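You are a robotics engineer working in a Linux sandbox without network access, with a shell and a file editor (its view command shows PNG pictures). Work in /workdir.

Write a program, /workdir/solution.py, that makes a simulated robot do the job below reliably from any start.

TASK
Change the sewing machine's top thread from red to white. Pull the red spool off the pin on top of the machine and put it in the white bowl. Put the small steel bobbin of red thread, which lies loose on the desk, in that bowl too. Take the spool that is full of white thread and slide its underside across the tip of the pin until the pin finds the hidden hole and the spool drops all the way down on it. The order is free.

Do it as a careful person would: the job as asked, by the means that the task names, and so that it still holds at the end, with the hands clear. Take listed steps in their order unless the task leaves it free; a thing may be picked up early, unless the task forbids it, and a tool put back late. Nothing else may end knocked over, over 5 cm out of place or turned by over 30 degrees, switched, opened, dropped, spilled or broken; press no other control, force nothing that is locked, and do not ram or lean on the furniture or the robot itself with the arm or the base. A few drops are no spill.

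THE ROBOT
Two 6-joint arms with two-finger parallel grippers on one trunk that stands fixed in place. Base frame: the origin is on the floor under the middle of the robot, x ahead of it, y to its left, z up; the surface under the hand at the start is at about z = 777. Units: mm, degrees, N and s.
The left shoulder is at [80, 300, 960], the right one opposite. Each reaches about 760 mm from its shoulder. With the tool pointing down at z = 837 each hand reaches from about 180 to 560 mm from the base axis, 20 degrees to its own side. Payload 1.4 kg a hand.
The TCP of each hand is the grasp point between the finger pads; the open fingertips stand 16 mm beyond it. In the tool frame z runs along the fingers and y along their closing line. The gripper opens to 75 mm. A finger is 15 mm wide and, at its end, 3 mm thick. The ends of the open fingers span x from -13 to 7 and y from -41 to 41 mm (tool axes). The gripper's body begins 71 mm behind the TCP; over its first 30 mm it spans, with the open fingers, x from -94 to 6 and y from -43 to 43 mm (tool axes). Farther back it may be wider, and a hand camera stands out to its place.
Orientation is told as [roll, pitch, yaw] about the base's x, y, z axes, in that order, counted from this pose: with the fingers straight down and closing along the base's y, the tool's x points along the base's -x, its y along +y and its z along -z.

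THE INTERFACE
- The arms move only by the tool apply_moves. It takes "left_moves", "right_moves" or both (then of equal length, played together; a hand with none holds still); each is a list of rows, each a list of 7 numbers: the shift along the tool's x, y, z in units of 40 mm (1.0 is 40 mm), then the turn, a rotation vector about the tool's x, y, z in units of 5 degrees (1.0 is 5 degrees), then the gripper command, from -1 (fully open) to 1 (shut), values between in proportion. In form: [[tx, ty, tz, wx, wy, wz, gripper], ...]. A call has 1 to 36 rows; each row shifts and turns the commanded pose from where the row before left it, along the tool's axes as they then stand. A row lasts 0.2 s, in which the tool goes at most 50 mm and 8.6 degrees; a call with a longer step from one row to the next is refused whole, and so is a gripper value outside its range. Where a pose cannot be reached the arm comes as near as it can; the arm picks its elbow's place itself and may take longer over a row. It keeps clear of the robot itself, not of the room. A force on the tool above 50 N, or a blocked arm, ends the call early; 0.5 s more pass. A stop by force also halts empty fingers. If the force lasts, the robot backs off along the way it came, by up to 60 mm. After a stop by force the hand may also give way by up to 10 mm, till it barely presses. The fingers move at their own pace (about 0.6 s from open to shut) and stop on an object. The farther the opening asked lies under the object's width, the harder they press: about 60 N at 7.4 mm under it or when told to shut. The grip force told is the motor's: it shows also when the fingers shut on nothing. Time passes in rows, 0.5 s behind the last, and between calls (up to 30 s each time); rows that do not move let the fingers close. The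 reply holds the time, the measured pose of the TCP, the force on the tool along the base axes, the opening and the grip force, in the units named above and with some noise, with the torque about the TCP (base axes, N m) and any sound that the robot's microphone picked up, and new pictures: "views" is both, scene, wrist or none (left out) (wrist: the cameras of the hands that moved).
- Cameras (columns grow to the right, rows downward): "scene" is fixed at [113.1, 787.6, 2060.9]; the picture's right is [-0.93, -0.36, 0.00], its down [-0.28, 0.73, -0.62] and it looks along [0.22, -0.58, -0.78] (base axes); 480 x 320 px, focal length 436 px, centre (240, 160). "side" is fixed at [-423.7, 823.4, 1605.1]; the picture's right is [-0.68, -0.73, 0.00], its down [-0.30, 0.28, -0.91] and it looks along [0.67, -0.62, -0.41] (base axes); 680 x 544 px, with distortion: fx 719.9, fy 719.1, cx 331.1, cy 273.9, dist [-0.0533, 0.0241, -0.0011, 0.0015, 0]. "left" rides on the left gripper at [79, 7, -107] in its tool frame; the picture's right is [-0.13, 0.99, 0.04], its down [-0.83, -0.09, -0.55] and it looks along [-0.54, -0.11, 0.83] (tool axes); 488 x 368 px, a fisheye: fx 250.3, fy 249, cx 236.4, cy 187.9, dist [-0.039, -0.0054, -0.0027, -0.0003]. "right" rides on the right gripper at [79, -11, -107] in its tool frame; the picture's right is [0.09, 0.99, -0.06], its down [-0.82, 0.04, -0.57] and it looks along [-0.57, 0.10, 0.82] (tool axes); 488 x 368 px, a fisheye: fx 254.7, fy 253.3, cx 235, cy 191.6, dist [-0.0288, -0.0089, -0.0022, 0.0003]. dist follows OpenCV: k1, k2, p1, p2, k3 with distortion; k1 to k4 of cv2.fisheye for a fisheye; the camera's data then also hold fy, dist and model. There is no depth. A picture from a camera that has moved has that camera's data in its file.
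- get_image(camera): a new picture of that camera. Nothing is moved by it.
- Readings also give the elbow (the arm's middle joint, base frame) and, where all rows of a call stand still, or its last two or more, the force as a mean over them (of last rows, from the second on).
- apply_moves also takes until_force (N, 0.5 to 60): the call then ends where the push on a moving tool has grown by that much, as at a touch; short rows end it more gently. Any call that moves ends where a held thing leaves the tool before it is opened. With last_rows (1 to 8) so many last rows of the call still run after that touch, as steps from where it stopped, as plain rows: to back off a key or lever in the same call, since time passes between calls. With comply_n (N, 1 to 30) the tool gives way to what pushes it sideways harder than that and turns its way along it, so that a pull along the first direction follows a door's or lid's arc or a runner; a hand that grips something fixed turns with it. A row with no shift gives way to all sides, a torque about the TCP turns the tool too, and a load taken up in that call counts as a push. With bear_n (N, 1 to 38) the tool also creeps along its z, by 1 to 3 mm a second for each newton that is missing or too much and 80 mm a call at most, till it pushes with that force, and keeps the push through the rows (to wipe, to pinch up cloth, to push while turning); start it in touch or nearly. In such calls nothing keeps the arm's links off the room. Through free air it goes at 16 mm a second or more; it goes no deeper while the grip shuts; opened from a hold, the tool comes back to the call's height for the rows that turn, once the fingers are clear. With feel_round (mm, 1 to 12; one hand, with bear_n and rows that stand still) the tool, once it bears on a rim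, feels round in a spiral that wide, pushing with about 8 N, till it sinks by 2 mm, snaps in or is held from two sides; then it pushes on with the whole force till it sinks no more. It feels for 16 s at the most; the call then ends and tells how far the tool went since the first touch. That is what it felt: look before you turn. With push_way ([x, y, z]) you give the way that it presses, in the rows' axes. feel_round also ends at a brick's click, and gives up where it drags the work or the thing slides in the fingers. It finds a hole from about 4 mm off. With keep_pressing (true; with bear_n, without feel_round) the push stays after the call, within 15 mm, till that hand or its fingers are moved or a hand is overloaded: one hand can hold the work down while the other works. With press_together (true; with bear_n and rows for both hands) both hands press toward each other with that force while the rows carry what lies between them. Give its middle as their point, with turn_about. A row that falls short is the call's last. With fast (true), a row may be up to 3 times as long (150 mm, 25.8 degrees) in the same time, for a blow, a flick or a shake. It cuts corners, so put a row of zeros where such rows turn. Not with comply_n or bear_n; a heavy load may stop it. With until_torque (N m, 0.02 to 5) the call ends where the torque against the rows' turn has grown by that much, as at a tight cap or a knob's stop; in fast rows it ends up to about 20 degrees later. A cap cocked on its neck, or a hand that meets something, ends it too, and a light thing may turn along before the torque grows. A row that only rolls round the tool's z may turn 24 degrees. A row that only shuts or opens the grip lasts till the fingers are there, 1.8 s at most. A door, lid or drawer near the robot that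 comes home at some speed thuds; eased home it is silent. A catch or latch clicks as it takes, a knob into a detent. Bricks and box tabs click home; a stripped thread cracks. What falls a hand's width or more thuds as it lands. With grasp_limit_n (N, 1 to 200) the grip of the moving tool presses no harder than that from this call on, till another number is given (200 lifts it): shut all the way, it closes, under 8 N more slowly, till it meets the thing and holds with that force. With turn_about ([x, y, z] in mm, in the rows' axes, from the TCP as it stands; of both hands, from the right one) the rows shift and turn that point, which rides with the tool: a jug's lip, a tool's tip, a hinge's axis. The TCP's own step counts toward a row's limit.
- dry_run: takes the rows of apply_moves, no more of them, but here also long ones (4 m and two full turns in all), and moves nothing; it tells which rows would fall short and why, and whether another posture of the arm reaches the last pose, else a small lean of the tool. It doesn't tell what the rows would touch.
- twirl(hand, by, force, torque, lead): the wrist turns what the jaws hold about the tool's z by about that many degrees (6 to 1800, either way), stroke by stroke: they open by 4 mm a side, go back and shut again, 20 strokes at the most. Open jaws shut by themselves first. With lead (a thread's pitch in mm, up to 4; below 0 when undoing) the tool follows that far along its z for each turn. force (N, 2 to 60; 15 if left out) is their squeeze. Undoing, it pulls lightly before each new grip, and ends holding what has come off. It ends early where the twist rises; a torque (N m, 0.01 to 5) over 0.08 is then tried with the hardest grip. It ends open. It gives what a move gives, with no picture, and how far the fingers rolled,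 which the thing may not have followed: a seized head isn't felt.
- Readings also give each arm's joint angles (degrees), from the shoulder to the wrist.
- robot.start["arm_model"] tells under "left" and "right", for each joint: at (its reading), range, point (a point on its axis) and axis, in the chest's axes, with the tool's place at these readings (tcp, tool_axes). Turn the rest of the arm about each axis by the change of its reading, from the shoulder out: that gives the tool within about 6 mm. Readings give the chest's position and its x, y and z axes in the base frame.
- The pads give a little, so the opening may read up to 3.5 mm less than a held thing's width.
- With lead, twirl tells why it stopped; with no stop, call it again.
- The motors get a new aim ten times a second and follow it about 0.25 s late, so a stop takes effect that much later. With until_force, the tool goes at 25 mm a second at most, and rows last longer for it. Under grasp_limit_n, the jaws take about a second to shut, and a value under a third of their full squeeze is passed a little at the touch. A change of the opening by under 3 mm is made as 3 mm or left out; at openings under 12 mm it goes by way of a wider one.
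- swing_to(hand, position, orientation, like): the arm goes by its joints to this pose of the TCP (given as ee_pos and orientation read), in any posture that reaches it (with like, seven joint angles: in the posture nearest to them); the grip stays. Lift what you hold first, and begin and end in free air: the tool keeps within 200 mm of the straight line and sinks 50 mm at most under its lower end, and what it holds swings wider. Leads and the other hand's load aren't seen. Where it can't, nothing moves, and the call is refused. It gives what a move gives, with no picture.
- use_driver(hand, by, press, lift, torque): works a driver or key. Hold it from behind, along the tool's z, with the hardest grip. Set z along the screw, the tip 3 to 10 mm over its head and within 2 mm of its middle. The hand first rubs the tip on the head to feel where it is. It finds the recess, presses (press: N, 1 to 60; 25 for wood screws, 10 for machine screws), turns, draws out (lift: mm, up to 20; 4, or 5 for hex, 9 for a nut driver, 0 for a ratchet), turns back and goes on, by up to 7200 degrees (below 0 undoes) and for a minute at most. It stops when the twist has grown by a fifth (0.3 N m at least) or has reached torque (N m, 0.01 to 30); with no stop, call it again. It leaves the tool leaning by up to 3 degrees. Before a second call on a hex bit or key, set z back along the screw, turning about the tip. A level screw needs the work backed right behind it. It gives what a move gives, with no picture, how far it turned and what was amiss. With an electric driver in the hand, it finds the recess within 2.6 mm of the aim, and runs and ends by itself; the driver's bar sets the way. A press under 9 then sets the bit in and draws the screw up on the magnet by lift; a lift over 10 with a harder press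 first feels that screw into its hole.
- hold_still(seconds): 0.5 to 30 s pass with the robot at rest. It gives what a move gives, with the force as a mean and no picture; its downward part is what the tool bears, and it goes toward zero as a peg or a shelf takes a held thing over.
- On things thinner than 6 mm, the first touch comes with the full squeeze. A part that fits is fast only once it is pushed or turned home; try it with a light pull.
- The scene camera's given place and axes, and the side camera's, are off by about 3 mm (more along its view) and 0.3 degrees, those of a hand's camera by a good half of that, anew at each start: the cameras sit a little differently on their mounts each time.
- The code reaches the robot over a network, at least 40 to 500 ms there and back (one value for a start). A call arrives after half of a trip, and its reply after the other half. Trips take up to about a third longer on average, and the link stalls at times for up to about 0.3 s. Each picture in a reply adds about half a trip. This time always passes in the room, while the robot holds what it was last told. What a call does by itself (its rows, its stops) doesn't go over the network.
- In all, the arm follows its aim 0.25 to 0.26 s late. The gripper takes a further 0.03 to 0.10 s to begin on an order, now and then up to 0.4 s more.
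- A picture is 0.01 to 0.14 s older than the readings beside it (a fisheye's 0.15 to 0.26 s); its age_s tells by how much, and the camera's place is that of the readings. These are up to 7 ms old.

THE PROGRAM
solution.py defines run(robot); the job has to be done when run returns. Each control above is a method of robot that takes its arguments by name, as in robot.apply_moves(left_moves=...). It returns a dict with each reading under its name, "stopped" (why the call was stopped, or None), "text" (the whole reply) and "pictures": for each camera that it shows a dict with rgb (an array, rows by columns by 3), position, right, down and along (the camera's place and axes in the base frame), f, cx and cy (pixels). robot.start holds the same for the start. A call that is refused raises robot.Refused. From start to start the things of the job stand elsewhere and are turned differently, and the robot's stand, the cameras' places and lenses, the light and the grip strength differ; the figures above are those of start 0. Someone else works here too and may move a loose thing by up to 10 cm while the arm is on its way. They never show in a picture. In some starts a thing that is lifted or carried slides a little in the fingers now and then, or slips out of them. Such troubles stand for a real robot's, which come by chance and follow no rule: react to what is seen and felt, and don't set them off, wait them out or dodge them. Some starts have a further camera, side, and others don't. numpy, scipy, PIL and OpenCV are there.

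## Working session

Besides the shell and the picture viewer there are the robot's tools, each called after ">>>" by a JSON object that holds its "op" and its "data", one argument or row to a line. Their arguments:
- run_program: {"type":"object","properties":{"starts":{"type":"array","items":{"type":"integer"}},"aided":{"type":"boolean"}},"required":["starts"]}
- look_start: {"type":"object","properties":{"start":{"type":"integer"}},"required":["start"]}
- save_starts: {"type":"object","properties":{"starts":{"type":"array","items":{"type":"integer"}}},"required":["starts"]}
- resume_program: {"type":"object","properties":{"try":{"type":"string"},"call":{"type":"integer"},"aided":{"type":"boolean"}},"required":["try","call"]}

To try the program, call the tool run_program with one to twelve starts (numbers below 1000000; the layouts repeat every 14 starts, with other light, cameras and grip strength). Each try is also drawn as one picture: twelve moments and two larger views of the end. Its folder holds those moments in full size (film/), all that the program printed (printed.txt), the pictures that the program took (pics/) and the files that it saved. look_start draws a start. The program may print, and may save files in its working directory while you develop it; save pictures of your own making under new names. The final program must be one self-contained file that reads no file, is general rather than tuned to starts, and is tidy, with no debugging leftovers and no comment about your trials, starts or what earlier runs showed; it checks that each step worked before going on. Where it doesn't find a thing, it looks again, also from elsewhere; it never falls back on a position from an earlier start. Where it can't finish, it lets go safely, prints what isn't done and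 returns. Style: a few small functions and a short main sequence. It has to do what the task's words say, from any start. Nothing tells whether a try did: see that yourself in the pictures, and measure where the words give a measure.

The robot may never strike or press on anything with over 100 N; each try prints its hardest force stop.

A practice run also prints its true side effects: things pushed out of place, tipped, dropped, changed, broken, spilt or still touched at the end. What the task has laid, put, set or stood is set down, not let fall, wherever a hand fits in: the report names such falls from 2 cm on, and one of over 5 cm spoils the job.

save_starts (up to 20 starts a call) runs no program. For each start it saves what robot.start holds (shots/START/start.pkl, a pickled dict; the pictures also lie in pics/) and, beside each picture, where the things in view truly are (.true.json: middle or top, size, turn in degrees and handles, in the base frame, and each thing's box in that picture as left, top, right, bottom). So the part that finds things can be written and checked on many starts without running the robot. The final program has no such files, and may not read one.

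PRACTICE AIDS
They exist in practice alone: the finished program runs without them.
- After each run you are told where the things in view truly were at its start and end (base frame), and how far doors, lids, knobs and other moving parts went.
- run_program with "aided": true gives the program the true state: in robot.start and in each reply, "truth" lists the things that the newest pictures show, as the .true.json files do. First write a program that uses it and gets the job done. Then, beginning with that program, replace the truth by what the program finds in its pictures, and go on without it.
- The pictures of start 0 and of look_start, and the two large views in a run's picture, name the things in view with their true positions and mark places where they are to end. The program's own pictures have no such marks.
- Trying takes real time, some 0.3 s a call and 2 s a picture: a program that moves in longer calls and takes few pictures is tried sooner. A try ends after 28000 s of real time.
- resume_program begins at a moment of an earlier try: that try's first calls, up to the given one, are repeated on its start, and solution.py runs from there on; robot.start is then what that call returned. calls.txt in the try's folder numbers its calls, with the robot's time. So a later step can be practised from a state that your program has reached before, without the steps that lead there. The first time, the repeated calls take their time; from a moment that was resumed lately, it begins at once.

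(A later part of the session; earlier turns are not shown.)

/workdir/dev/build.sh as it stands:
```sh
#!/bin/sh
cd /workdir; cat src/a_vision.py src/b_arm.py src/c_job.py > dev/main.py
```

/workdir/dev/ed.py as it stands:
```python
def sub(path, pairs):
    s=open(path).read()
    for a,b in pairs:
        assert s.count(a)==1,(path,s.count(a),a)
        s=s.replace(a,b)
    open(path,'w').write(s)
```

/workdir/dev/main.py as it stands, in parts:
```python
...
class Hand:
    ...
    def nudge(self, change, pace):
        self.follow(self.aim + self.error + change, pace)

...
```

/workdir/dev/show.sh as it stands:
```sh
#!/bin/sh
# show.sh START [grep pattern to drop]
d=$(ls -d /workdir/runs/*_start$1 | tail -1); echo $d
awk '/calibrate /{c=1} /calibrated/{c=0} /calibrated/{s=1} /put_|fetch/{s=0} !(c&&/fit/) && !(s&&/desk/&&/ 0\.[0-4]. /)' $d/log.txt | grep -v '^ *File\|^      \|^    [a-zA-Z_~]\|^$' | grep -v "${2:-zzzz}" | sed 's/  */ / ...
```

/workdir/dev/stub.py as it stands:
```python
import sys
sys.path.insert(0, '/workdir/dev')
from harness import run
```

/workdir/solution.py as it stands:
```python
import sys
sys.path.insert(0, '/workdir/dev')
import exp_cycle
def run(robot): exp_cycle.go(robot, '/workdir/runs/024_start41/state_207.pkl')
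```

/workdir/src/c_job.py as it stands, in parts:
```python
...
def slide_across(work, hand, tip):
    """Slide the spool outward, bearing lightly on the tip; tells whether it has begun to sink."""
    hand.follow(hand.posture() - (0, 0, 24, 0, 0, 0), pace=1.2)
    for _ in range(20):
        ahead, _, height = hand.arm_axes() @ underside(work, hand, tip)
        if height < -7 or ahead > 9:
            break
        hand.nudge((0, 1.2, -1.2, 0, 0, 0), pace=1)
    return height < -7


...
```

```bash
cd /workdir && python dev/slides.py '028*' | cut -c1-200; grep -h 'slid \|slide from' runs/028*/log.txt | cut -c1-230; python dev/slides.py '022*' '021*' | cut -c1-160
```

```text
028s41 T n12 looks 3 pin 0.52 z -2 start -8 land -6 drop 5 truepin -12 lat -2.4 w 19 15 => F -40
028s41 T n 1 looks 3 pin 0.58 z -5 start -16 land nan drop nan truepin -13 lat -1.9 w 11 1 w 10 2 => T -48
028s41 T n11 looks 5 pin 0.61 z -4 start -8 land -6 drop 6 truepin -13 lat -1.3 w 17 6 => F -21
028s41 T n 1 looks 6 pin 0.61 z -2 start -15 land nan drop nan truepin -13 lat -0.4 w 10 4 w 10 3 => T -46
028s41 T n 1 looks 7 pin 0.58 z -5 start -8 land nan drop nan truepin -11 lat -3.1 w 24 27 => F 0
028s41 T n 1 looks 4 pin 0.63 z 2 start -15 land nan drop nan truepin -13 lat -0.7 w 9 3 w 10 6 => T -43
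028s41 T n12 looks 5 pin 0.52 z -2 start -7 land -6 drop 7 truepin -13 lat -2.6 w 19 10 => F -28
028s41 T n 1 looks 1 pin 0.61 z -3 start -14 land nan drop nan truepin -13 lat -2.1 w 10 2 w 10 3 => T -39
028s41 T n 1 looks 8 pin 0.57 z -2 start -8 land -6 drop -6 truepin -14 lat -2.4 w 23 27 => F 0
028s41 T n 1 looks 4 pin 0.61 z -0 start -15 land nan drop nan truepin -13 lat -3.9 w 12 24 w 13 12 => T -30
028s41 T n 3 looks 4 pin 0.58 z -2 start -8 land -6 drop -6 truepin -11 lat 0.0 w 11 27 w 25 3 => F -38
028s41 T n 1 looks 1 pin 0.53 z -7 start -13 land nan drop nan truepin -12 lat -0.2 w 10 4 w 10 3 => T -53
  418   slide from [-8.6  0.1 -2.2] true centre [ 1.5 -2.4 81. ] 174 posture [ 12.2 439.  242.8  81.8  16.5  -2.1]
  439   slid True -7,-1,-4 -7,-1,-5 -7,-1,-5 -7,0,-5 -6,-1,-5 -5,-1,-5 -4,-1,-5 -2,-1,-4 -2,-1,-5 -1,-1,-4 1,-1,-4 4,-1,-15 [-3.5 -1.1 -0.3]
  459   slide from [-14.2   0.3  -5.3] true centre [-5.5 -1.9 81. ] 174 posture [ 12.1 430.6 243.5  82.   16.3  -2.2]
  466   slid True  [6.1 0.8 2.6]
  575   slide from [-4.9 -1.4 -3.9] true centre [ 1.8 -1.3 81. ] 174 posture [  8.8 430.2 255.1  83.7   3.1   0.4]
  594   slid True -3,0,-6 -3,0,-6 -3,0,-6 -2,0,-6 -1,0,-6 0,0,-6 0,0,-6 2,0,-5 3,0,-5 4,0,-6 9,0,-24 [-2.7 -0.4 -1.2]
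  618   slide from [-11.9  -0.9  -2.5] true centre [-4.1 -0.4 82. ] 174 posture [  9.  423.2 254.7  83.4   3.5  -0.1]
  625   slid True  [7.4 0.3 1.7]
  742   slide from [-6.6 -1.6 -5.3] true centre [ 0.4 -3.1 80. ] 173 posture [ 12.1 438.4 246.2  81.9  16.2  -2.9]
  749   slid True  [-3.  -1.3 -0.6]
  773   slide from [-12.1   0.8   2.2] true centre [-6.3 -0.7 87. ] 172 posture [ 12.3 430.6 248.3  81.1  16.5  -3. ]
  780   slid True  [9.3 0.6 2.2]
  896   slide from [-8.1 -0.2 -1.6] true centre [ 2.5 -2.6 81. ] 173 posture [ 12.2 436.8 244.1  82.9  16.4  -3.1]
  916   slid True -7,0,-3 -7,0,-4 -7,0,-4 -7,0,-4 -6,0,-4 -4,0,-4 -4,0,-4 -3,0,-4 -1,0,-3 1,0,-4 2,0,-5 6,0,-26 [-7.3 -1.6 -1.7]
  933   slide from [-13.7  -0.2  -2.6] true centre [-4.5 -2.1 85. ] 173 posture [ 12.  429.7 246.2  82.7  16.8  -2.4]
  938   slid True  [5.  0.5 1.5]
 1055   slide from [-4.3 -1.3 -2.3] true centre [ 1.5 -2.4 84. ] 172 posture [ 12.1 436.  245.8  82.3  16.2  -2. ]
 1063   slid True -2,-1,-7 [ 0.5 -1.1  1. ]
 1083   slide from [-13.5  -1.   -0.4] true centre [-5.9 -3.9 85. ] 172 posture [ 12.  428.7 246.7  82.2  16.6  -1.9]
 1089   slid True  [4.3 0.8 2.7]
 1206   slide from [-2.1  0.2 -1.7] true centre [ 0.  0. 84.] 173 posture [ 12.4 439.4 246.7  82.9  16.8  -2.3]
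 1214   slid True 0,-1,-7 -1,-1,-7 0,-1,-7 [-9.  -3.3 -1.7]
 1239   slide from [-11.1   0.7  -7.2] true centre [-4.1 -0.2 77. ] 173 posture [ 11.7 432.8 240.9  83.2  16.1  -2.2]
 1246   slid True  [7.  0.8 2.4]

022s0 F n 4 looks 8 pin 0.61 z 2 start -14 land -17 drop -17 truepin -2 lat 0.4
022s0 F n 4 looks 2 pin 0.60 z 6 start -15 land -16 drop -16 truepin -1 lat 0.9
022s0 T n 3 looks 8 pin 0.61 z -0 start -5 land 0 drop 0 truepin -2 lat -0.2
022s15 F n 3 looks 3 pin 0.63 z 3 start -10 land -12 drop -12 truepin 2 lat 1.3
022s15 F n 3 looks 3 pin 0.61 z 6 start -14 land -16 drop -17 truepin 3 lat 0.3
022s15 T n13 looks 5 pin 0.61 z 4 start -4 land 1 drop 6 truepin 3 lat 0.9
022s16 T n15 looks 2 pin 0.56 z 6 start -8 land -8 drop 3 truepin 3 lat 1.3
022s17 T n 3 looks 8 pin 0.53 z 4 start -11 land -2 drop -2 truepin -3 lat -1.4
022s23 T n10 looks 3 pin 0.59 z 3 start -9 land -4 drop 2 truepin 2 lat -0.7
022s26 F n 3 looks 8 pin 0.60 z 0 start -14 land -16 drop -16 truepin 1 lat 0.7
022s26 F n 3 looks 2 pin 0.61 z 3 start -16 land -20 drop -20 truepin 1 lat 0.3
022s26 T n12 looks 2 pin 0.58 z 6 start -5 land -1 drop 4 truepin 2 lat 0.4
022s27 T n13 looks 2 pin 0.58 z 5 start -10 land -10 drop 0 truepin -2 lat -0.3
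021s10 T n10 looks 5 pin 0.60 z 11 start -12 land -10 drop -3 truepin -4 lat 0.3
021s11 F n 7 looks 6 pin 0.61 z 7 start -3 land 6 drop 10 truepin -7 lat 0.0
021s11 T n 3 looks 9 pin 0.64 z 7 start -10 land -5 drop -5 truepin -6 lat 1.7
021s5 T n 3 looks 3 pin 0.56 z 4 start -10 land -5 drop -4 truepin -6 lat -1.3
021s6 T n11 looks 4 pin 0.55 z 6 start -6 land -2 drop 3 truepin -0 lat 0.2
021s8 T n 6 looks 3 pin 0.49 z 7 start -10 land -2 drop -0 truepin -1 lat -0.2
021s9 T n 3 looks 4 pin 0.61 z 12 start -8 land -4 drop -4 truepin -6 lat -0.7
```

```bash
cd /workdir && grep -h 'slid ' runs/02[1234]*/log.txt | sed 's/  */ /g' | cut -c1-200
```

```text
 337 slid True -10,0,1 -10,0,1 -10,0,1 -10,0,1 -9,0,1 -8,0,1 -5,0,-8 -3,1,-21 -3,-5,-20 -3,0,-22 [ 4.2 -3.5 1.4]
 291 slid False 4,2,2 4,2,2 5,2,2 7,2,-7 9,12,-17 8,-8,-18 8,0,-18 [-1.6 -1.9 -1. ]
 318 slid True -6,3,-15 -6,-3,-17 -6,1,-17 [ 0.2 -1.2 0.4]
 272 slid True -6,2,-19 -5,-4,-18 -5,-1,-18 [-0.6 0.1 0.8]
 285 slid True -1,0,1 -1,0,1 -1,0,1 -1,0,1 -1,0,1 -1,0,0 1,0,0 4,0,-12 4,1,-25 3,-5,-25 4,0,-26 [ 4.3 -2.4 4.1]
 320 slid True -3,0,-6 -3,0,-6 -3,0,-6 0,3,-22 0,-5,-22 -1,0,-24 [ 0.9 -0.5 -1. ]
 343 slid True -2,2,-23 -2,-5,-23 -2,-1,-23 [7.3 0. 1. ]
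 368 slid False -15,0,-18 -16,10,-18 -15,-11,-18 -15,-1,-18 [-2.4 0.9 -1.6]
 393 slid False -16,-1,-20 -16,8,-20 -16,-12,-20 -15,-4,-19 [-2.5 0.4 -2.1]
 428 slid True 0,5,-27 0,-2,-27 0,-1,-27 [ 2.5 -0.8 -0.6]
 329 slid False -9,8,-22 -9,-12,-20 -9,-4,-20 [-0.7 0.1 -0.2]
 350 slid False -16,9,-22 -16,-11,-22 -17,-5,-22 [ 1.6 -0.8 2.3]
 382 slid True 1,-2,3 1,-2,2 1,-2,3 1,-2,2 1,-2,2 3,-2,2 4,-2,2 6,-2,2 7,-3,2 7,-4,-22 6,-2,-22 7,-9,-23 6,-6,-23 [ 7.1 -3.5 2.2]
 275 slid True -6,-1,6 -5,-1,5 -5,-1,5 -5,-1,5 -5,-1,5 -5,-1,5 -4,-2,5 -3,-1,5 -2,-1,5 0,-1,5 4,-3,-9 5,-3,-35 5,1,-32 5,-6,-29 5,-3,-28 [ 4.3 -0.3 0.1]
 282 slid True -4,6,-16 -4,-1,-16 -4,2,-17 [ 0.7 -0.2 0.6]
 436 slid True -1,-1,2 -1,0,2 -1,0,2 -1,0,2 -1,0,2 0,0,2 3,0,-8 4,2,-24 4,-4,-24 5,-1,-24 [-1.5 -0.4 -1.4]
 316 slid False -18,10,-21 -18,-11,-21 -18,-1,-21 [-3.6 -2. -2.1]
 337 slid False -19,7,-23 -19,-11,-23 -19,-4,-23 [ 0.8 -0.2 0.4]
 366 slid True -1,-3,5 -1,-2,5 0,-3,5 0,-2,5 0,-3,5 1,-2,4 2,-2,4 4,-2,-7 4,-3,-25 4,1,-22 4,-7,-22 4,-3,-22 [ 0.6 -0.5 -1. ]
 314 slid True -11,-2,0 -11,-2,0 -11,-2,-1 -11,-2,-1 -11,-2,-1 -10,-2,-1 -9,-2,-1 -8,-2,0 -5,-1,-1 -2,-1,-16 -1,1,-21 -1,-5,-21 -1,-1,-22 [5.4 0.3 1.9]
 537 slid True 1,-2,7 1,-2,7 1,-2,7 1,-2,7 2,-2,7 2,-2,6 3,-2,6 4,-2,6 8,-1,-11 7,1,-22 7,-5,-23 7,-1,-23 [-4.3 1.1 -0.4]
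 572 slid False -3,13,-22 -5,-8,-21 -4,1,-22 [-4.2 0.4 -2. ]
 594 slid False -13,14,-21 -14,-8,-21 -14,1,-21 [-3.2 0.7 -2.5]
 614 slid False -4,15,-22 -5,-8,-22 -5,1,-22 [-2. 1. -0.7]
 639 slid False -10,13,-23 -10,-7,-22 -10,1,-22 [ 1. -0.4 0. ]
 660 slid False -13,14,-23 -15,-8,-23 -15,1,-23 [-2. 0.7 -1.4]
 678 slid False -5,14,-23 -6,-8,-23 -5,1,-22 [ 0.8 -1.6 1.2]
 704 slid False -5,13,-22 -6,-10,-23 -6,1,-21 [-4.4 0.5 -3.3]
 725 slid False -13,13,-23 -15,-8,-22 -14,1,-23 [ 0. -0.2 0. ]
 745 slid False -4,13,-23 -6,-9,-23 -5,0,-23 [-1. -0.1 1. ]
 771 slid False -9,14,-23 -10,-8,-23 -10,1,-23 [-3.4 1.4 -0.9]
 790 slid False -14,14,-23 -15,-8,-22 -15,1,-22 [-2.4 0.1 0.1]
 810 slid False -6,13,-23 -7,-9,-21 -7,2,-22 [ 0.3 -1.5 1.9]
 834 slid False -10,11,-24 -11,-10,-24 -11,-1,-24 [ 0.4 -0.8 0.6]
 853 slid False -15,10,-23 -16,-11,-23 -16,-2,-23 [-1.1 -0.8 -1.5]
 874 slid False -5,10,-23 -6,-11,-24 -6,-2,-24 [-3.3 1. -1.7]
 596 slid True -7,0,0 -7,-1,0 -5,0,0 -3,-1,0 -2,-1,-10 -2,2,-14 -2,-5,-14 -2,-2,-14 [-0.9 -0.1 1.9]
 443 slid True 0,0,-4 0,1,-4 0,1,-4 0,0,-4 1,0,-4 3,0,-4 4,0,-4 5,-1,-4 6,-1,-4 7,0,-4 8,0,-4 13,-1,-29 13,4,-17 12,-8,-16 13,-4,-16 [4.3 0.3 2.9]
 457 slid True -1,0,-4 -1,0,-5 -1,0,-5 0,0,-4 0,0,-4 0,0,-4 5,0,-10 8,3,-20 8,-4,-20 8,1,-20 [-0.2 0. -1.5]
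 671 slid True -6,-1,1 -6,-1,1 -6,-1,1 -5,-1,1 -4,-1,1 -3,-1,1 -2,-1,0 1,-1,-19 1,3,-18 1,-5,-17 1,-1,-18 [ 4.7 -1.2 1.8]
 446 slid False -13,-18,-16 -13,-38,-16 -11,-21,-21 [-8.4 -2.2 -3.1]
 488 slid False -24,-17,-16 -23,-40,-18 -22,-22,-19 [-3.9 -1.1 0. ]
 531 slid False -1,2,0 -1,3,-1 -1,2,-1 0,2,-1 1,2,-1 2,2,0 3,2,0 4,2,-1 9,3,-28 9,6,-16 8,-14,-18 9,-1,-18 [3.7 0. 2.3]
 576 slid False -21,-14,-16 -21,-35,-21 -20,-19,-20 [-7.1 -2.5 -1.9]
 615 slid True 0,0,-5 0,0,-6 0,0,-6 1,0,-6 1,0,-6 3,0,-6 4,0,-5 5,0,-5 6,0,-5 8,0,-5 10,0,-12 11,1,-20 10,-7,-20 10,-2,-20 [7.9 2. 2.2]
 423 slid True 1,1,-22 1,-6,-22 0,-4,-23 [-7.4 -2.4 -0.3]
```

```bash
cd /workdir && rm dev/INJECT && python - <<'E'
import sys; sys.path.insert(0,'dev')
from ed import sub
sub('src/c_job.py',[('''        if height < -7 or ahead > 9:
            break
        hand.nudge((0, 1.2, -1.2, 0, 0, 0), pace=1)
    return height < -7
''','''        if (sinks := height < -11) or ahead > 9:
            break
        hand.nudge((0, 1.2, -1.2, 0, 0, 0), pace=1)
    return sinks
''')])
E
sh dev/build.sh && cp dev/stub.py solution.py
```

```text
(no output)
```

>>> {"op": "run_program", "data": {
  "starts": [69,65,56,57,68,67],
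  "aided": true
}}

```text
start 69: the program ran to its end; ended at 338 s after 188 calls; force stops 0; side effects: none; picture: runs/029_start69/film.png
truly, at the start (base frame, mm): red thread spool middle [762.0, -191.0, 1121.0], turned -7.0 degrees; button bowl middle [604.0, -430.0, 813.0], turned 46.0 degrees; red bobbin middle [552.0, -130.0, 797.0], turned 111.0 degrees; white thread spool middle [625.0, -77.0, 817.0], turned 94.0 degrees; spool pin top [762.0, -191.0, 1094.0], turned -7.0 degrees; soft tape measure middle [513.0, 224.0, 791.0], its own corners [[428.0, -570.0, 791.0], [615.0, 1017.0, 791.0], [598.0, 1019.0, 791.0], [411.0, -568.0, 791.0]], 100% lying open; stitch length dial middle [669.0, -188.0, 934.0], turned to -20.0 degrees (shut -60.0, open 60.0); speed slider middle [657.0, -158.0, 838.0], slid to 0.0 (shut 0.0, open 43.0); blue test strip middle [677.0, 346.0, 791.0], its own corners [[589.0, 300.0, 791.0], [760.0, 295.0, 791.0], [764.0, 390.0, 791.0], [594.0, 395.0, 791.0]], 100% lying open; sewing machine power switch middle [707.0, -266.0, 822.0], slid to 0.0 (shut 0.0, open 11.0); stitch pattern dial middle [669.0, -188.0, 1016.0], turned to -35.0 degrees (shut -35.0, open 35.0); hand wheel middle [741.0, -284.0, 1033.0], turned to 0.0 degrees (shut 0.0, open 360.0); bobbin cover middle [713.0, 88.0, 868.0], slid to 0.0 (shut 0.0, open 34.0); start button middle [722.0, 89.0, 972.0], slid to -0.0 (shut 0.0, open 3.0); reverse button middle [722.0, 89.0, 1014.0], slid to -0.0 (shut 0.0, open 3.0); sewing machine middle [767.0, -63.0, 969.0], turned -97.0 degrees
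truly, at the end (base frame, mm): red thread spool middle [592.0, -427.0, 818.0], turned -68.0 degrees; button bowl middle [602.0, -429.0, 813.0], turned 46.0 degrees; red bobbin middle [626.0, -432.0, 804.0], turned 74.0 degrees; white thread spool middle [761.0, -192.0, 1121.0], turned 81.0 degrees; spool pin top [762.0, -191.0, 1094.0], turned -7.0 degrees; stitch pattern dial middle [669.0, -188.0, 1016.0], turned to -35.0 degrees (shut -35.0, open 35.0); hand wheel middle [741.0, -284.0, 1033.0], turned to -0.0 degrees (shut 0.0, open 360.0); stitch length dial middle [669.0, -188.0, 934.0], turned to -20.0 degrees (shut -60.0, open 60.0); soft tape measure middle [513.0, 224.0, 791.0], its own corners [[428.0, -570.0, 791.0], [615.0, 1017.0, 791.0], [598.0, 1019.0, 791.0], [411.0, -568.0, 791.0]], 100% lying open; speed slider middle [657.0, -158.0, 838.0], slid to 0.0 (shut 0.0, open 43.0)
truly, parts that move: stitch length dial turns from -60 (shut) to 60 (open) degrees: -20 at the start, -20 to -20 on the way, -20 at the end; speed slider slides from 0 (shut) to 43 (open) mm: 0 at the start, 0 to 0 on the way, 0 at the end; sewing machine power switch slides from 0 (shut) to 11 (open) mm: 0 at the start, 0 to 0 on the way, 0 at the end; stitch pattern dial turns from -35 (shut) to 35 (open) degrees: -35 at the start, -35 to -35 on the way, -35 at the end; hand wheel turns from 0 (shut) to 360 (open) degrees: 0 at the start, 0 to 0 on the way, -0 at the end; bobbin cover slides from 0 (shut) to 34 (open) mm: 0 at the start, 0 to 0 on the way, 0 at the end; start button slides from 0 (shut) to 3 (open) mm: -0 at the start, -0 to -0 on the way, -0 at the end; reverse button slides from 0 (shut) to 3 (open) mm: -0 at the start, -0 to -0 on the way, -0 at the end

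start 65: the program ran to its end; ended at 347 s after 176 calls; force stops 0; side effects: none; picture: runs/029_start65/film.png
truly, at the start (base frame, mm): red thread spool middle [744.0, 297.0, 1112.0], turned 39.0 degrees; button bowl middle [795.0, 59.0, 810.0], turned 82.0 degrees; red bobbin middle [617.0, 88.0, 794.0], turned -86.0 degrees; white thread spool middle [527.0, 296.0, 814.0], turned 40.0 degrees; spool pin top [744.0, 297.0, 1086.0], turned 39.0 degrees; soft tape measure middle [281.0, 403.0, 789.0], its own corners [[785.0, -196.0, 789.0], [-210.0, 1012.0, 789.0], [-223.0, 1001.0, 789.0], [772.0, -206.0, 789.0]], 100% lying open; bobbin cover middle [512.0, 451.0, 864.0], slid to 0.0 (shut 0.0, open 33.0); start button middle [518.0, 459.0, 966.0], slid to -0.0 (shut 0.0, open 3.0); reverse button middle [518.0, 459.0, 1007.0], slid to -0.0 (shut 0.0, open 3.0); speed slider middle [648.0, 246.0, 835.0], slid to 0.0 (shut 0.0, open 42.0); needle bar middle [570.0, 498.0, 933.0], slid to 0.1 (shut 0.0, open 29.0); presser foot middle [580.0, 507.0, 898.0], slid to 8.3 (shut 0.0, open 8.0); sewing machine middle [656.0, 387.0, 963.0], turned -51.0 degrees; presser foot lever middle [632.0, 449.0, 969.0], turned to 38.0 degrees (shut 0.0, open 38.0); stitch length dial middle [678.0, 234.0, 929.0], turned to -20.0 degrees (shut -60.0, open 60.0); stitch pattern dial middle [678.0, 234.0, 1009.0], turned to -35.0 degrees (shut -35.0, open 35.0)
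truly, at the end (base frame, mm): red thread spool middle [795.0, 55.0, 808.0], turned 58.0 degrees; button bowl middle [796.0, 59.0, 810.0], turned 82.0 degrees; red bobbin middle [815.0, 71.0, 801.0], turned 123.0 degrees; white thread spool middle [744.0, 298.0, 1112.0], turned 26.0 degrees; spool pin top [744.0, 297.0, 1086.0], turned 39.0 degrees; bobbin cover middle [512.0, 451.0, 864.0], slid to 0.0 (shut 0.0, open 33.0); stitch pattern dial middle [678.0, 234.0, 1009.0], turned to -35.0 degrees (shut -35.0, open 35.0); sewing machine middle [656.0, 387.0, 963.0], turned -51.0 degrees; soft tape measure middle [281.0, 403.0, 789.0], its own corners [[785.0, -196.0, 789.0], [-210.0, 1012.0, 789.0], [-223.0, 1001.0, 789.0], [772.0, -206.0, 789.0]], 100% lying open; stitch length dial middle [678.0, 234.0, 929.0], turned to -20.0 degrees (shut -60.0, open 60.0); speed slider middle [648.0, 246.0, 835.0], slid to 0.0 (shut 0.0, open 42.0); blue test strip middle [306.0, 601.0, 789.0], its own corners [[279.0, 508.0, 789.0], [398.0, 625.0, 789.0], [333.0, 692.0, 789.0], [215.0, 575.0, 789.0]], 100% lying open
truly, parts that move: bobbin cover slides from 0 (shut) to 33 (open) mm: 0 at the start, 0 to 0 on the way, 0 at the end; start button slides from 0 (shut) to 3 (open) mm: -0 at the start, -0 to -0 on the way, -0 at the end; reverse button slides from 0 (shut) to 3 (open) mm: -0 at the start, -0 to -0 on the way, -0 at the end; speed slider slides from 0 (shut) to 42 (open) mm: 0 at the start, 0 to 0 on the way, 0 at the end; needle bar slides from 0 (shut) to 29 (open) mm: 0.1 at the start, 0.1 to 0.1 on the way, 0.1 at the end; presser foot slides from 0 (shut) to 8 (open) mm: 8.3 at the start, 8.3 to 8.3 on the way, 8.3 at the end; presser foot lever turns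 from 0 (shut) to 38 (open) degrees: 38 at the start, 38 to 38 on the way, 38 at the end; stitch length dial turns from -60 (shut) to 60 (open) degrees: -20 at the start, -20 to -20 on the way, -20 at the end

start 56: the program ran to its end; ended at 475 s after 212 calls; force stops 0; side effects: none; picture: runs/029_start56/film.png
truly, at the start (base frame, mm): red thread spool middle [607.0, 18.0, 1099.0], turned -2.0 degrees; button bowl middle [505.0, -251.0, 799.0], turned -78.0 degrees; red bobbin middle [454.0, -43.0, 783.0], turned 15.0 degrees; white thread spool middle [459.0, 370.0, 803.0], turned 83.0 degrees; spool pin top [607.0, 18.0, 1073.0], turned -2.0 degrees; bobbin cover middle [534.0, 286.0, 853.0], slid to 0.0 (shut 0.0, open 33.0); start button middle [543.0, 288.0, 954.0], slid to -0.0 (shut 0.0, open 3.0); soft tape measure middle [329.0, 401.0, 778.0], its own corners [[316.0, -379.0, 778.0], [358.0, 1180.0, 778.0], [341.0, 1180.0, 778.0], [299.0, -379.0, 778.0]], 100% lying open; reverse button middle [543.0, 288.0, 995.0], slid to -0.0 (shut 0.0, open 3.0); needle bar middle [608.0, 282.0, 921.0], slid to 0.1 (shut 0.0, open 29.0); presser foot middle [622.0, 283.0, 887.0], slid to 8.3 (shut 0.0, open 8.0); presser foot lever middle [623.0, 205.0, 957.0], turned to 38.0 degrees (shut 0.0, open 38.0); blue test strip middle [477.0, 533.0, 778.0], its own corners [[396.0, 480.0, 778.0], [562.0, 491.0, 778.0], [558.0, 584.0, 778.0], [392.0, 573.0, 778.0]], 100% lying open; sewing machine middle [600.0, 144.0, 951.0], turned -92.0 degrees; speed slider middle [502.0, 42.0, 824.0], slid to 0.0 (shut 0.0, open 42.0); sewing machine power switch middle [560.0, -59.0, 808.0], slid to 0.0 (shut 0.0, open 10.0)
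truly, at the end (base frame, mm): red thread spool middle [501.0, -257.0, 797.0], turned 59.0 degrees; button bowl middle [505.0, -251.0, 799.0], turned -78.0 degrees; red bobbin middle [527.0, -245.0, 790.0], turned -11.0 degrees; white thread spool middle [608.0, 18.0, 1099.0], turned -53.0 degrees; spool pin top [607.0, 18.0, 1073.0], turned -2.0 degrees; reverse button middle [543.0, 288.0, 995.0], slid to -0.0 (shut 0.0, open 3.0); start button middle [543.0, 288.0, 954.0], slid to -0.0 (shut 0.0, open 3.0); needle bar middle [608.0, 282.0, 921.0], slid to 0.1 (shut 0.0, open 29.0); bobbin cover middle [534.0, 286.0, 853.0], slid to 0.0 (shut 0.0, open 33.0); presser foot middle [622.0, 283.0, 887.0], slid to 8.3 (shut 0.0, open 8.0); soft tape measure middle [329.0, 401.0, 778.0], its own corners [[316.0, -379.0, 778.0], [358.0, 1180.0, 778.0], [341.0, 1180.0, 778.0], [299.0, -379.0, 778.0]], 100% lying open; sewing machine middle [600.0, 144.0, 951.0], turned -92.0 degrees; stitch pattern dial middle [517.0, 14.0, 998.0], turned to -35.0 degrees (shut -35.0, open 35.0); hand wheel middle [595.0, -73.0, 1014.0], turned to -0.0 degrees (shut 0.0, open 360.0); blue test strip middle [477.0, 533.0, 778.0], its own corners [[396.0, 480.0, 778.0], [562.0, 491.0, 778.0], [558.0, 584.0, 778.0], [392.0, 573.0, 778.0]], 100% lying open; stitch length dial middle [517.0, 14.0, 917.0], turned to -20.0 degrees (shut -60.0, open 60.0)
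truly, parts that move: bobbin cover slides from 0 (shut) to 33 (open) mm: 0 at the start, 0 to 0 on the way, 0 at the end; start button slides from 0 (shut) to 3 (open) mm: -0 at the start, -0 to -0 on the way, -0 at the end; reverse button slides from 0 (shut) to 3 (open) mm: -0 at the start, -0 to -0 on the way, -0 at the end; needle bar slides from 0 (shut) to 29 (open) mm: 0.1 at the start, 0.1 to 0.1 on the way, 0.1 at the end; presser foot slides from 0 (shut) to 8 (open) mm: 8.3 at the start, 8.3 to 8.3 on the way, 8.3 at the end; presser foot lever turns from 0 (shut) to 38 (open) degrees: 38 at the start, 38 to 38 on the way, 38 at the end; speed slider slides from 0 (shut) to 42 (open) mm: 0 at the start, 0 to 0 on the way, 0 at the end; sewing machine power switch slides from 0 (shut) to 10 (open) mm: 0 at the start, 0 to 0 on the way, 0 at the end
Trouble with the white spool: no hand reaches there

start 57: the program ran to its end; ended at 455 s after 237 calls; force stops 0; side effects: none; picture: runs/029_start57/film.png
truly, at the start (base frame, mm): red thread spool middle [636.0, -1.0, 1031.0], turned -3.0 degrees; button bowl middle [439.0, -257.0, 749.0], turned -74.0 degrees; red bobbin middle [486.0, 80.0, 734.0], turned 24.0 degrees; white thread spool middle [517.0, 265.0, 753.0], turned 44.0 degrees; spool pin top [636.0, -1.0, 1006.0], turned -3.0 degrees; soft tape measure middle [383.0, 363.0, 729.0], its own corners [[354.0, -368.0, 729.0], [427.0, 1093.0, 729.0], [411.0, 1094.0, 729.0], [338.0, -367.0, 729.0]], 100% lying open; start button middle [582.0, 252.0, 894.0], slid to -0.0 (shut 0.0, open 3.0); reverse button middle [582.0, 252.0, 933.0], slid to -0.0 (shut 0.0, open 3.0); bobbin cover middle [573.0, 251.0, 799.0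], slid to 0.0 (shut 0.0, open 31.0); needle bar middle [642.0, 246.0, 864.0], slid to 0.1 (shut 0.0, open 27.0); presser foot middle [655.0, 247.0, 831.0], slid to 7.8 (shut 0.0, open 8.0); blue test strip middle [524.0, 484.0, 729.0], its own corners [[447.0, 436.0, 729.0], [603.0, 443.0, 729.0], [601.0, 530.0, 729.0], [445.0, 523.0, 729.0]], 100% lying open; presser foot lever middle [654.0, 173.0, 897.0], turned to 38.0 degrees (shut 0.0, open 38.0); sewing machine middle [632.0, 116.0, 892.0], turned -93.0 degrees; hand wheel middle [622.0, -87.0, 951.0], turned to 0.0 degrees (shut 0.0, open 360.0); speed slider middle [538.0, 23.0, 772.0], slid to 0.0 (shut 0.0, open 39.0)
truly, at the end (base frame, mm): red thread spool middle [433.0, -249.0, 747.0], turned -56.0 degrees; button bowl middle [440.0, -257.0, 749.0], turned -74.0 degrees; red bobbin middle [460.0, -262.0, 741.0], turned 18.0 degrees; white thread spool middle [635.0, 0.0, 1031.0], turned 81.0 degrees; spool pin top [636.0, -1.0, 1006.0], turned -3.0 degrees; reverse button middle [582.0, 252.0, 933.0], slid to -0.0 (shut 0.0, open 3.0); start button middle [582.0, 252.0, 894.0], slid to -0.0 (shut 0.0, open 3.0); needle bar middle [642.0, 246.0, 864.0], slid to 0.1 (shut 0.0, open 27.0); bobbin cover middle [573.0, 251.0, 799.0], slid to 0.0 (shut 0.0, open 31.0); hand wheel middle [622.0, -87.0, 951.0], turned to -0.0 degrees (shut 0.0, open 360.0); soft tape measure middle [383.0, 363.0, 729.0], its own corners [[354.0, -368.0, 729.0], [427.0, 1093.0, 729.0], [411.0, 1094.0, 729.0], [338.0, -367.0, 729.0]], 100% lying open; presser foot middle [655.0, 247.0, 831.0], slid to 7.8 (shut 0.0, open 8.0); stitch pattern dial middle [551.0, -4.0, 935.0], turned to -35.0 degrees (shut -35.0, open 35.0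); sewing machine middle [632.0, 116.0, 892.0], turned -93.0 degrees; blue test strip middle [524.0, 484.0, 729.0], its own corners [[447.0, 436.0, 729.0], [603.0, 443.0, 729.0], [601.0, 530.0, 729.0], [445.0, 523.0, 729.0]], 100% lying open
truly, parts that move: start button slides from 0 (shut) to 3 (open) mm: -0 at the start, -0 to -0 on the way, -0 at the end; reverse button slides from 0 (shut) to 3 (open) mm: -0 at the start, -0 to -0 on the way, -0 at the end; bobbin cover slides from 0 (shut) to 31 (open) mm: 0 at the start, 0 to 0 on the way, 0 at the end; needle bar slides from 0 (shut) to 27 (open) mm: 0.1 at the start, 0.1 to 0.1 on the way, 0.1 at the end; presser foot slides from 0 (shut) to 8 (open) mm: 7.8 at the start, 7.8 to 7.8 on the way, 7.8 at the end; presser foot lever turns from 0 (shut) to 38 (open) degrees: 38 at the start, 37.9 to 38 on the way, 37.9 at the end; hand wheel turns from 0 (shut) to 360 (open) degrees: 0 at the start, 0 to 0 on the way, -0 at the end; speed slider slides from 0 (shut) to 39 (open) mm: 0 at the start, 0 to 0 on the way, 0 at the end

start 68: the program ran to its end; ended at 314 s after 179 calls; force stops 0; side effects: none; picture: runs/029_start68/film.png
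truly, at the start (base frame, mm): red thread spool middle [595.0, 563.0, 1129.0], turned 40.0 degrees; button bowl middle [724.0, 252.0, 820.0], turned -128.0 degrees; red bobbin middle [499.0, 340.0, 804.0], turned -53.0 degrees; white thread spool middle [255.0, 687.0, 824.0], turned -117.0 degrees; spool pin top [595.0, 563.0, 1103.0], turned 40.0 degrees; speed slider middle [497.0, 509.0, 846.0], slid to 0.0 (shut 0.0, open 43.0); stitch length dial middle [528.0, 497.0, 942.0], turned to -20.0 degrees (shut -60.0, open 60.0); stitch pattern dial middle [528.0, 497.0, 1025.0], turned to -35.0 degrees (shut -35.0, open 35.0); sewing machine power switch middle [610.0, 471.0, 830.0], slid to 0.0 (shut 0.0, open 11.0); hand wheel middle [647.0, 483.0, 1042.0], turned to -0.0 degrees (shut 0.0, open 360.0); sewing machine middle [504.0, 654.0, 977.0], turned -50.0 degrees; bobbin cover middle [356.0, 719.0, 876.0], slid to 0.0 (shut 0.0, open 34.0)
truly, at the end (base frame, mm): red thread spool middle [714.0, 257.0, 825.0], turned 46.0 degrees; button bowl middle [723.0, 252.0, 820.0], turned -128.0 degrees; red bobbin middle [747.0, 249.0, 811.0], turned -75.0 degrees; white thread spool middle [594.0, 562.0, 1129.0], turned 141.0 degrees; spool pin top [595.0, 563.0, 1103.0], turned 40.0 degrees; stitch pattern dial middle [528.0, 497.0, 1025.0], turned to -35.0 degrees (shut -35.0, open 35.0); stitch length dial middle [528.0, 497.0, 942.0], turned to -20.0 degrees (shut -60.0, open 60.0); hand wheel middle [647.0, 483.0, 1042.0], turned to -0.0 degrees (shut 0.0, open 360.0); speed slider middle [497.0, 509.0, 846.0], slid to 0.0 (shut 0.0, open 43.0); sewing machine middle [504.0, 654.0, 977.0], turned -50.0 degrees; sewing machine power switch middle [610.0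, 471.0, 830.0], slid to 0.0 (shut 0.0, open 11.0); bobbin cover middle [356.0, 719.0, 876.0], slid to 0.0 (shut 0.0, open 34.0)
truly, parts that move: speed slider slides from 0 (shut) to 43 (open) mm: 0 at the start, 0 to 0 on the way, 0 at the end; stitch length dial turns from -60 (shut) to 60 (open) degrees: -20 at the start, -20 to -20 on the way, -20 at the end; stitch pattern dial turns from -35 (shut) to 35 (open) degrees: -35 at the start, -35 to -35 on the way, -35 at the end; sewing machine power switch slides from 0 (shut) to 11 (open) mm: 0 at the start, 0 to 0 on the way, 0 at the end; hand wheel turns from 0 (shut) to 360 (open) degrees: -0 at the start, -0 to -0 on the way, -0 at the end; bobbin cover slides from 0 (shut) to 34 (open) mm: 0 at the start, 0 to 0 on the way, 0 at the end; reverse button slides from 0 (shut) to 3 (open) mm: -0 at the start, -0 to -0 on the way, -0 at the end; start button slides from 0 (shut) to 3 (open) mm: -0 at the start, -0 to -0 on the way, -0 at the end

start 67: the program ran to its end; ended at 323 s after 158 calls; force stops 0; side effects: none; picture: runs/029_start67/film.png
truly, at the start (base frame, mm): red thread spool middle [532.0, -82.0, 998.0], turned -7.0 degrees; button bowl middle [411.0, -281.0, 724.0], turned 153.0 degrees; red bobbin middle [412.0, -155.0, 710.0], turned -161.0 degrees; white thread spool middle [411.0, 167.0, 728.0], turned 103.0 degrees; spool pin top [532.0, -82.0, 974.0], turned -7.0 degrees; reverse button middle [497.0, 168.0, 903.0], slid to -0.0 (shut 0.0, open 3.0); start button middle [497.0, 168.0, 865.0], slid to -0.0 (shut 0.0, open 3.0); hand wheel middle [513.0, -164.0, 920.0], turned to 0.0 degrees (shut 0.0, open 360.0); bobbin cover middle [488.0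, 167.0, 773.0], slid to 0.0 (shut 0.0, open 30.0); soft tape measure middle [311.0, 288.0, 705.0], its own corners [[234.0, -418.0, 705.0], [403.0, 992.0, 705.0], [388.0, 994.0, 705.0], [219.0, -416.0, 705.0]], 100% lying open; blue test strip middle [457.0, 396.0, 705.0], its own corners [[379.0, 355.0, 705.0], [530.0, 351.0, 705.0], [534.0, 435.0, 705.0], [383.0, 439.0, 705.0]], 100% lying open; needle bar middle [555.0, 158.0, 836.0], slid to 0.1 (shut 0.0, open 27.0); stitch pattern dial middle [450.0, -78.0, 905.0], turned to -35.0 degrees (shut -35.0, open 35.0); sewing machine power switch middle [482.0, -147.0, 733.0], slid to 0.0 (shut 0.0, open 9.0); stitch length dial middle [450.0, -78.0, 832.0], turned to -20.0 degrees (shut -60.0, open 60.0); presser foot middle [567.0, 157.0, 804.0], slid to 7.6 (shut 0.0, open 8.0)
truly, at the end (base frame, mm): red thread spool middle [348.0, -234.0, 723.0], turned 100.0 degrees; button bowl middle [349.0, -231.0, 724.0], turned 153.0 degrees; red bobbin middle [354.0, -210.0, 716.0], turned -168.0 degrees; white thread spool middle [532.0, -81.0, 998.0], turned 84.0 degrees; spool pin top [532.0, -82.0, 974.0], turned -7.0 degrees; hand wheel middle [513.0, -164.0, 920.0], turned to -0.0 degrees (shut 0.0, open 360.0); stitch pattern dial middle [450.0, -78.0, 905.0], turned to -35.0 degrees (shut -35.0, open 35.0); needle bar middle [555.0, 158.0, 836.0], slid to 0.1 (shut 0.0, open 27.0); stitch length dial middle [450.0, -78.0, 832.0], turned to -20.0 degrees (shut -60.0, open 60.0); bobbin cover middle [488.0, 167.0, 773.0], slid to 0.0 (shut 0.0, open 30.0); presser foot middle [567.0, 157.0, 804.0], slid to 7.6 (shut 0.0, open 8.0); blue test strip middle [457.0, 396.0, 705.0], its own corners [[379.0, 355.0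, 705.0], [530.0, 351.0, 705.0], [534.0, 435.0, 705.0], [383.0, 439.0, 705.0]], 100% lying open; soft tape measure middle [311.0, 288.0, 705.0], its own corners [[234.0, -418.0, 705.0], [403.0, 992.0, 705.0], [388.0, 994.0, 705.0], [219.0, -416.0, 705.0]], 100% lying open
truly, parts that move: reverse button slides from 0 (shut) to 3 (open) mm: -0 at the start, -0 to -0 on the way, -0 at the end; start button slides from 0 (shut) to 3 (open) mm: -0 at the start, -0 to -0 on the way, -0 at the end; hand wheel turns from 0 (shut) to 360 (open) degrees: 0 at the start, 0 to 0 on the way, -0 at the end; bobbin cover slides from 0 (shut) to 30 (open) mm: 0 at the start, 0 to 0 on the way, 0 at the end; needle bar slides from 0 (shut) to 27 (open) mm: 0.1 at the start, 0.1 to 0.1 on the way, 0.1 at the end; stitch pattern dial turns from -35 (shut) to 35 (open) degrees: -35 at the start, -35 to -35 on the way, -35 at the end; sewing machine power switch slides from 0 (shut) to 9 (open) mm: 0 at the start, 0 to 0 on the way, 0 at the end; stitch length dial turns from -60 (shut) to 60 (open) degrees: -20 at the start, -20 to -20 on the way, -20 at the end
```

```bash
cd /workdir && cp dev/main.py keep/main_029.py; python dev/slides.py '029*' | cut -c1-160; sh dev/show.sh 56 'sway\|fit \|STATE' 150 | sed -n '/put_on_pin/,$p' | head -90
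```

```text
029s56 T n 9 looks 4 pin 0.65 z 5 start -8 land -2 drop 4 truepin -2 lat 1.6 w 9 2 w 7 20 => T -30
029s57 T n 1 looks 3 pin 0.56 z 4 start -8 land nan drop nan truepin 1 lat -0.6 w 36 10 => F -21
029s57 T n 1 looks 4 pin 0.57 z 6 start -15 land nan drop nan truepin -0 lat 0.7 w 35 11 => F -22
029s57 T n 8 looks 5 pin 0.56 z 4 start -3 land 2 drop 7 truepin 2 lat -0.5 w 10 4 w 7 21 => T -29
029s65 T n11 looks 3 pin 0.59 z 2 start -10 land -6 drop 2 truepin 1 lat -1.9 w 9 2 w 9 2 => T -40
029s67 T n 1 looks 3 pin 0.50 z -0 start -6 land nan drop nan truepin 3 lat -0.3 w 10 1 w 8 1 => T -42
029s68 T n11 looks 5 pin 0.62 z 2 start -9 land -6 drop 1 truepin -0 lat -1.6 w 9 6 w 8 4 => T -46
029s69 T n 1 looks 4 pin 0.65 z -2 start -8 land nan drop nan truepin -5 lat 0.4 w 9 2 w 10 14 => T -47
 265 put_on_pin white spool
 265 fetch white spool
 265 grip? 0.24 l [443. 360.3 808.6] tilt 60 hd 10
 265 pick white spool
 265 grip? 0.24 l [443. 360.3 808.6] tilt 60 hd 10
 277 move l [443. 360.3 870.6] tilt 60 hd 10 err [-0.4 0.1 -1. ] F [0.4 0.1 1.8] gap 52.1
 277 desk v34 white spool 0.67 [451.6 358.6 789.4] tilt 0 hd 3 off [ 4.3 -2.4] dz -1.4
 277 grip? 0.00 l [451.6 358.6 801.6] tilt 0 hd 3
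 277 TROUBLE pick no hand reaches there
 277 recover
 277 grip l 52 gap 52.1 0.0
 277 grip r 52 gap 52.4 0.1
 285 desk v35 white spool 0.23 [ 590.8 166.9 1093. ] tilt 0 hd 13 off [-16. 158.9] dz 302.1
 316 desk v36 white spool 0.39 [ 496.3 -267.1 785. ] tilt 90 hd 118 off [90.4 20.5] dz 6.2
 316 desk v37 white spool 0.32 [ 253.7 -200.6 771.1] tilt 90 hd -2 off [-169.9 -130. ] dz -7.8
 316 desk v38 white spool 0.30 [523.6 321. 782.1] tilt 90 hd 32 off [ 82.3 174.7] dz 3.3
 316 desk v39 white spool 0.56 [446.5 356.9 796.5] tilt 0 hd 7 off [-12.5 -6.4] dz 5.6
 316 put_on_pin white spool
 316 fetch white spool
 316 grip? 0.13 l [442.2 356.4 806.2] tilt 60 hd 7
 316 grip? 0.43 l [443.9 355. 807.6] tilt 40 hd 37
 316 pick white spool
 316 grip? 0.43 l [443.9 355. 807.6] tilt 40 hd 37
 336 move l [443.9 355. 869.6] tilt 40 hd 37 err [-0.1 -0.5 -0.2] F [-0.3 -0.1 2.3] gap 52.1
 336 desk v40 white spool 0.72 [449.7 358.3 792.3] tilt 0 hd 15 off [3.2 1.3] dz 1.4
 336 grip? 0.62 l [447. 356.4 803.3] tilt 40 hd 35
 340 move l [447. 356.4 834.3] tilt 40 hd 35 err [ 0.7 -0.8 3.8] F [-2.7 -1.4 2.2] gap 52.1
 340 desk v41 white spool 0.67 [450.4 358.5 790.4] tilt 0 hd -1 off [0.7 0.2] dz -0.4
 340 grip? 0.56 l [447.9 356.4 801.5] tilt 40 hd 39
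 345 move l [447.9 356.4 801.5] tilt 40 hd 39 err [0.4 0.1 0. ] F [1.3 0.6 1.5] gap 52.1
 348 grip l 0 gap 27.0 48.2
 352 move l [448.3 356.7 863.6] tilt 40 hd 40 err [-0.2 0.4 -0.2] F [-1. 0.7 -2.9] gap 27.0
 352 goal 0.00 [ 602.5 10.2 1098.8] tilt 45 hd -5
 352 goal 0.42 [388.4 295.6 792.4] tilt 30 hd 61
 360 move l [388.4 295.6 854.4] tilt 30 hd 61 err [-1.2 0.1 0.5] F [-3.7 -2.6 -0.4] gap 27.4
 360 goal 0.81 [388.4 295.6 792.4] tilt 30 hd 61
 362 move l [388.4 295.6 823.4] tilt 30 hd 61 err [1.5 0.9 3.1] F [-0.1 -0.3 1.5] gap 27.4
 362 goal 0.82 [388.4 295.6 792.4] tilt 30 hd 61
 365 move l [388.4 295.6 792.4] tilt 30 hd 61 err [ 0.7 -0.7 3.6] F [-3.8 -1.4 3. ] gap 27.0
 365 let_go
 368 grip l 43.0 gap 42.9 0.0
 372 move l [388.9 294.4 858.7] tilt 30 hd 62 err [ 0. -0. 0.1] F [-0.2 -0.4 -2.2] gap 42.9
 375 grip l 52 gap 52.1 0.2
 375 grip? 0.78 l [389. 292.9 791.9] tilt 10 hd 60
 375 pick white spool
 375 grip? 0.78 l [389. 292.9 791.9] tilt 10 hd 60
 381 move l [389. 292.9 853.9] tilt 10 hd 60 err [ 2.4 0.6 -0.7] F [-4.4 -2. -0.6] gap 52.1
 381 desk v43 white spool 0.62 [373.7 291. 776.6] tilt 90 hd 64 off [-11.4 4.9] dz -2.2
 381 grip? 1.05 l [377.2 298.2 781.5] tilt 10 hd 64
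 387 move l [377.2 298.2 843.5] tilt 10 hd 64 err [1.6 1.6 0.2] F [ 1.5 -1.3 -0.2] gap 52.1
 387 desk v44 white spool 0.67 [373.8 290.4 780.1] tilt 90 hd 63 off [ 0.2 -0.6] dz 1.2
 387 grip? 1.38 l [377.5 297.6 785. ] tilt 10 hd 63
 392 move l [377.5 297.6 816. ] tilt 10 hd 63 err [-0.5 -0. -0.3] F [3.4 1.6 1.5] gap 52.1
 392 desk v45 white spool 0.66 [373.8 288.8 779.4] tilt 90 hd 63 off [-0. -1.6] dz 0.5
 392 grip? 1.41 l [377.5 296. 784.3] tilt 10 hd 63
 397 move l [377.5 296. 784.3] tilt 10 hd 63 err [ 0.1 -0.1 -0.4] F [-1.3 -0.3 1.7] gap 52.1
 400 grip l 0 gap 25.5 47.2
 402 move l [377.6 296.1 846.2] tilt 10 hd 63 err [-2.7 -1. -5.3] F [-0.2 1. -2.3] gap 25.5
 402 goal 0.84 [ 601.9 11.9 1094.7] tilt 81 hd -25
 402 goal 0.84 [ 601.9 11.9 1094.8] tilt 81 hd -25
 410 goal 1.65 [ 601.9 11.9 1094.8] tilt 81 hd -25
 413 move l [ 592.5 11.2 1174.7] tilt 81 hd -25 err [ 1.8 -0.4 -1.7] F [ 3.4 -1.7 1.5] gap 25.5
 413 goal 1.15 [ 598.1 14.4 1093.9] tilt 68 hd -25
 417 move l [ 588.3 13.9 1150.9] tilt 69 hd -25 err [ 0.1 0.1 -0.9] F [ 2.2 -0.9 3.2] gap 25.5
 423 slide from [-7.5 0.6 4.8] true centre [-9.9 1.6 80. ] 8 posture [-27.6 362.2 335.7 111.6 -3.6 -1.7]
 440 slid True -1,0,3 -1,0,3 -1,0,3 -1,0,3 -1,-1,2 -1,0,2 1,-1,2 3,0,1 5,0,-17 [ 0.1 -0.5 2. ]
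 440 goal 1.58 [ 598.1 14.4 1093.9] tilt 68 hd -25
 441 move l [ 603.1 14.5 1125.7] tilt 68 hd -25 err [-1.1 -0.2 2.1] F [-11.1 5.5 -7.6] gap 25.5
 447 wiggle 9.9 lag 2
 447 goal 1.71 [ 598.1 14.4 1093.9] tilt 68 hd -25
 450 move l [ 602. 13.1 1103.7] tilt 68 hd -25 err [-0.8 0.5 11.6] F [-6. 3.4 -0.6] gap 25.5
 456 wiggle 7.6 lag 20
 456 letdown True [ 4. 0.7 -30.1]
 456 let_go
 459 grip l 41.5 gap 41.4 0.0
 462 move l [ 598.3 13.6 1179.4] tilt 74 hd -24 err [-0.7 0.5 0.9] F [-8. 4.3 -7.1] gap 41.4
 464 grip l 52 gap 52.4 0.0
 475 end cpu 100
```

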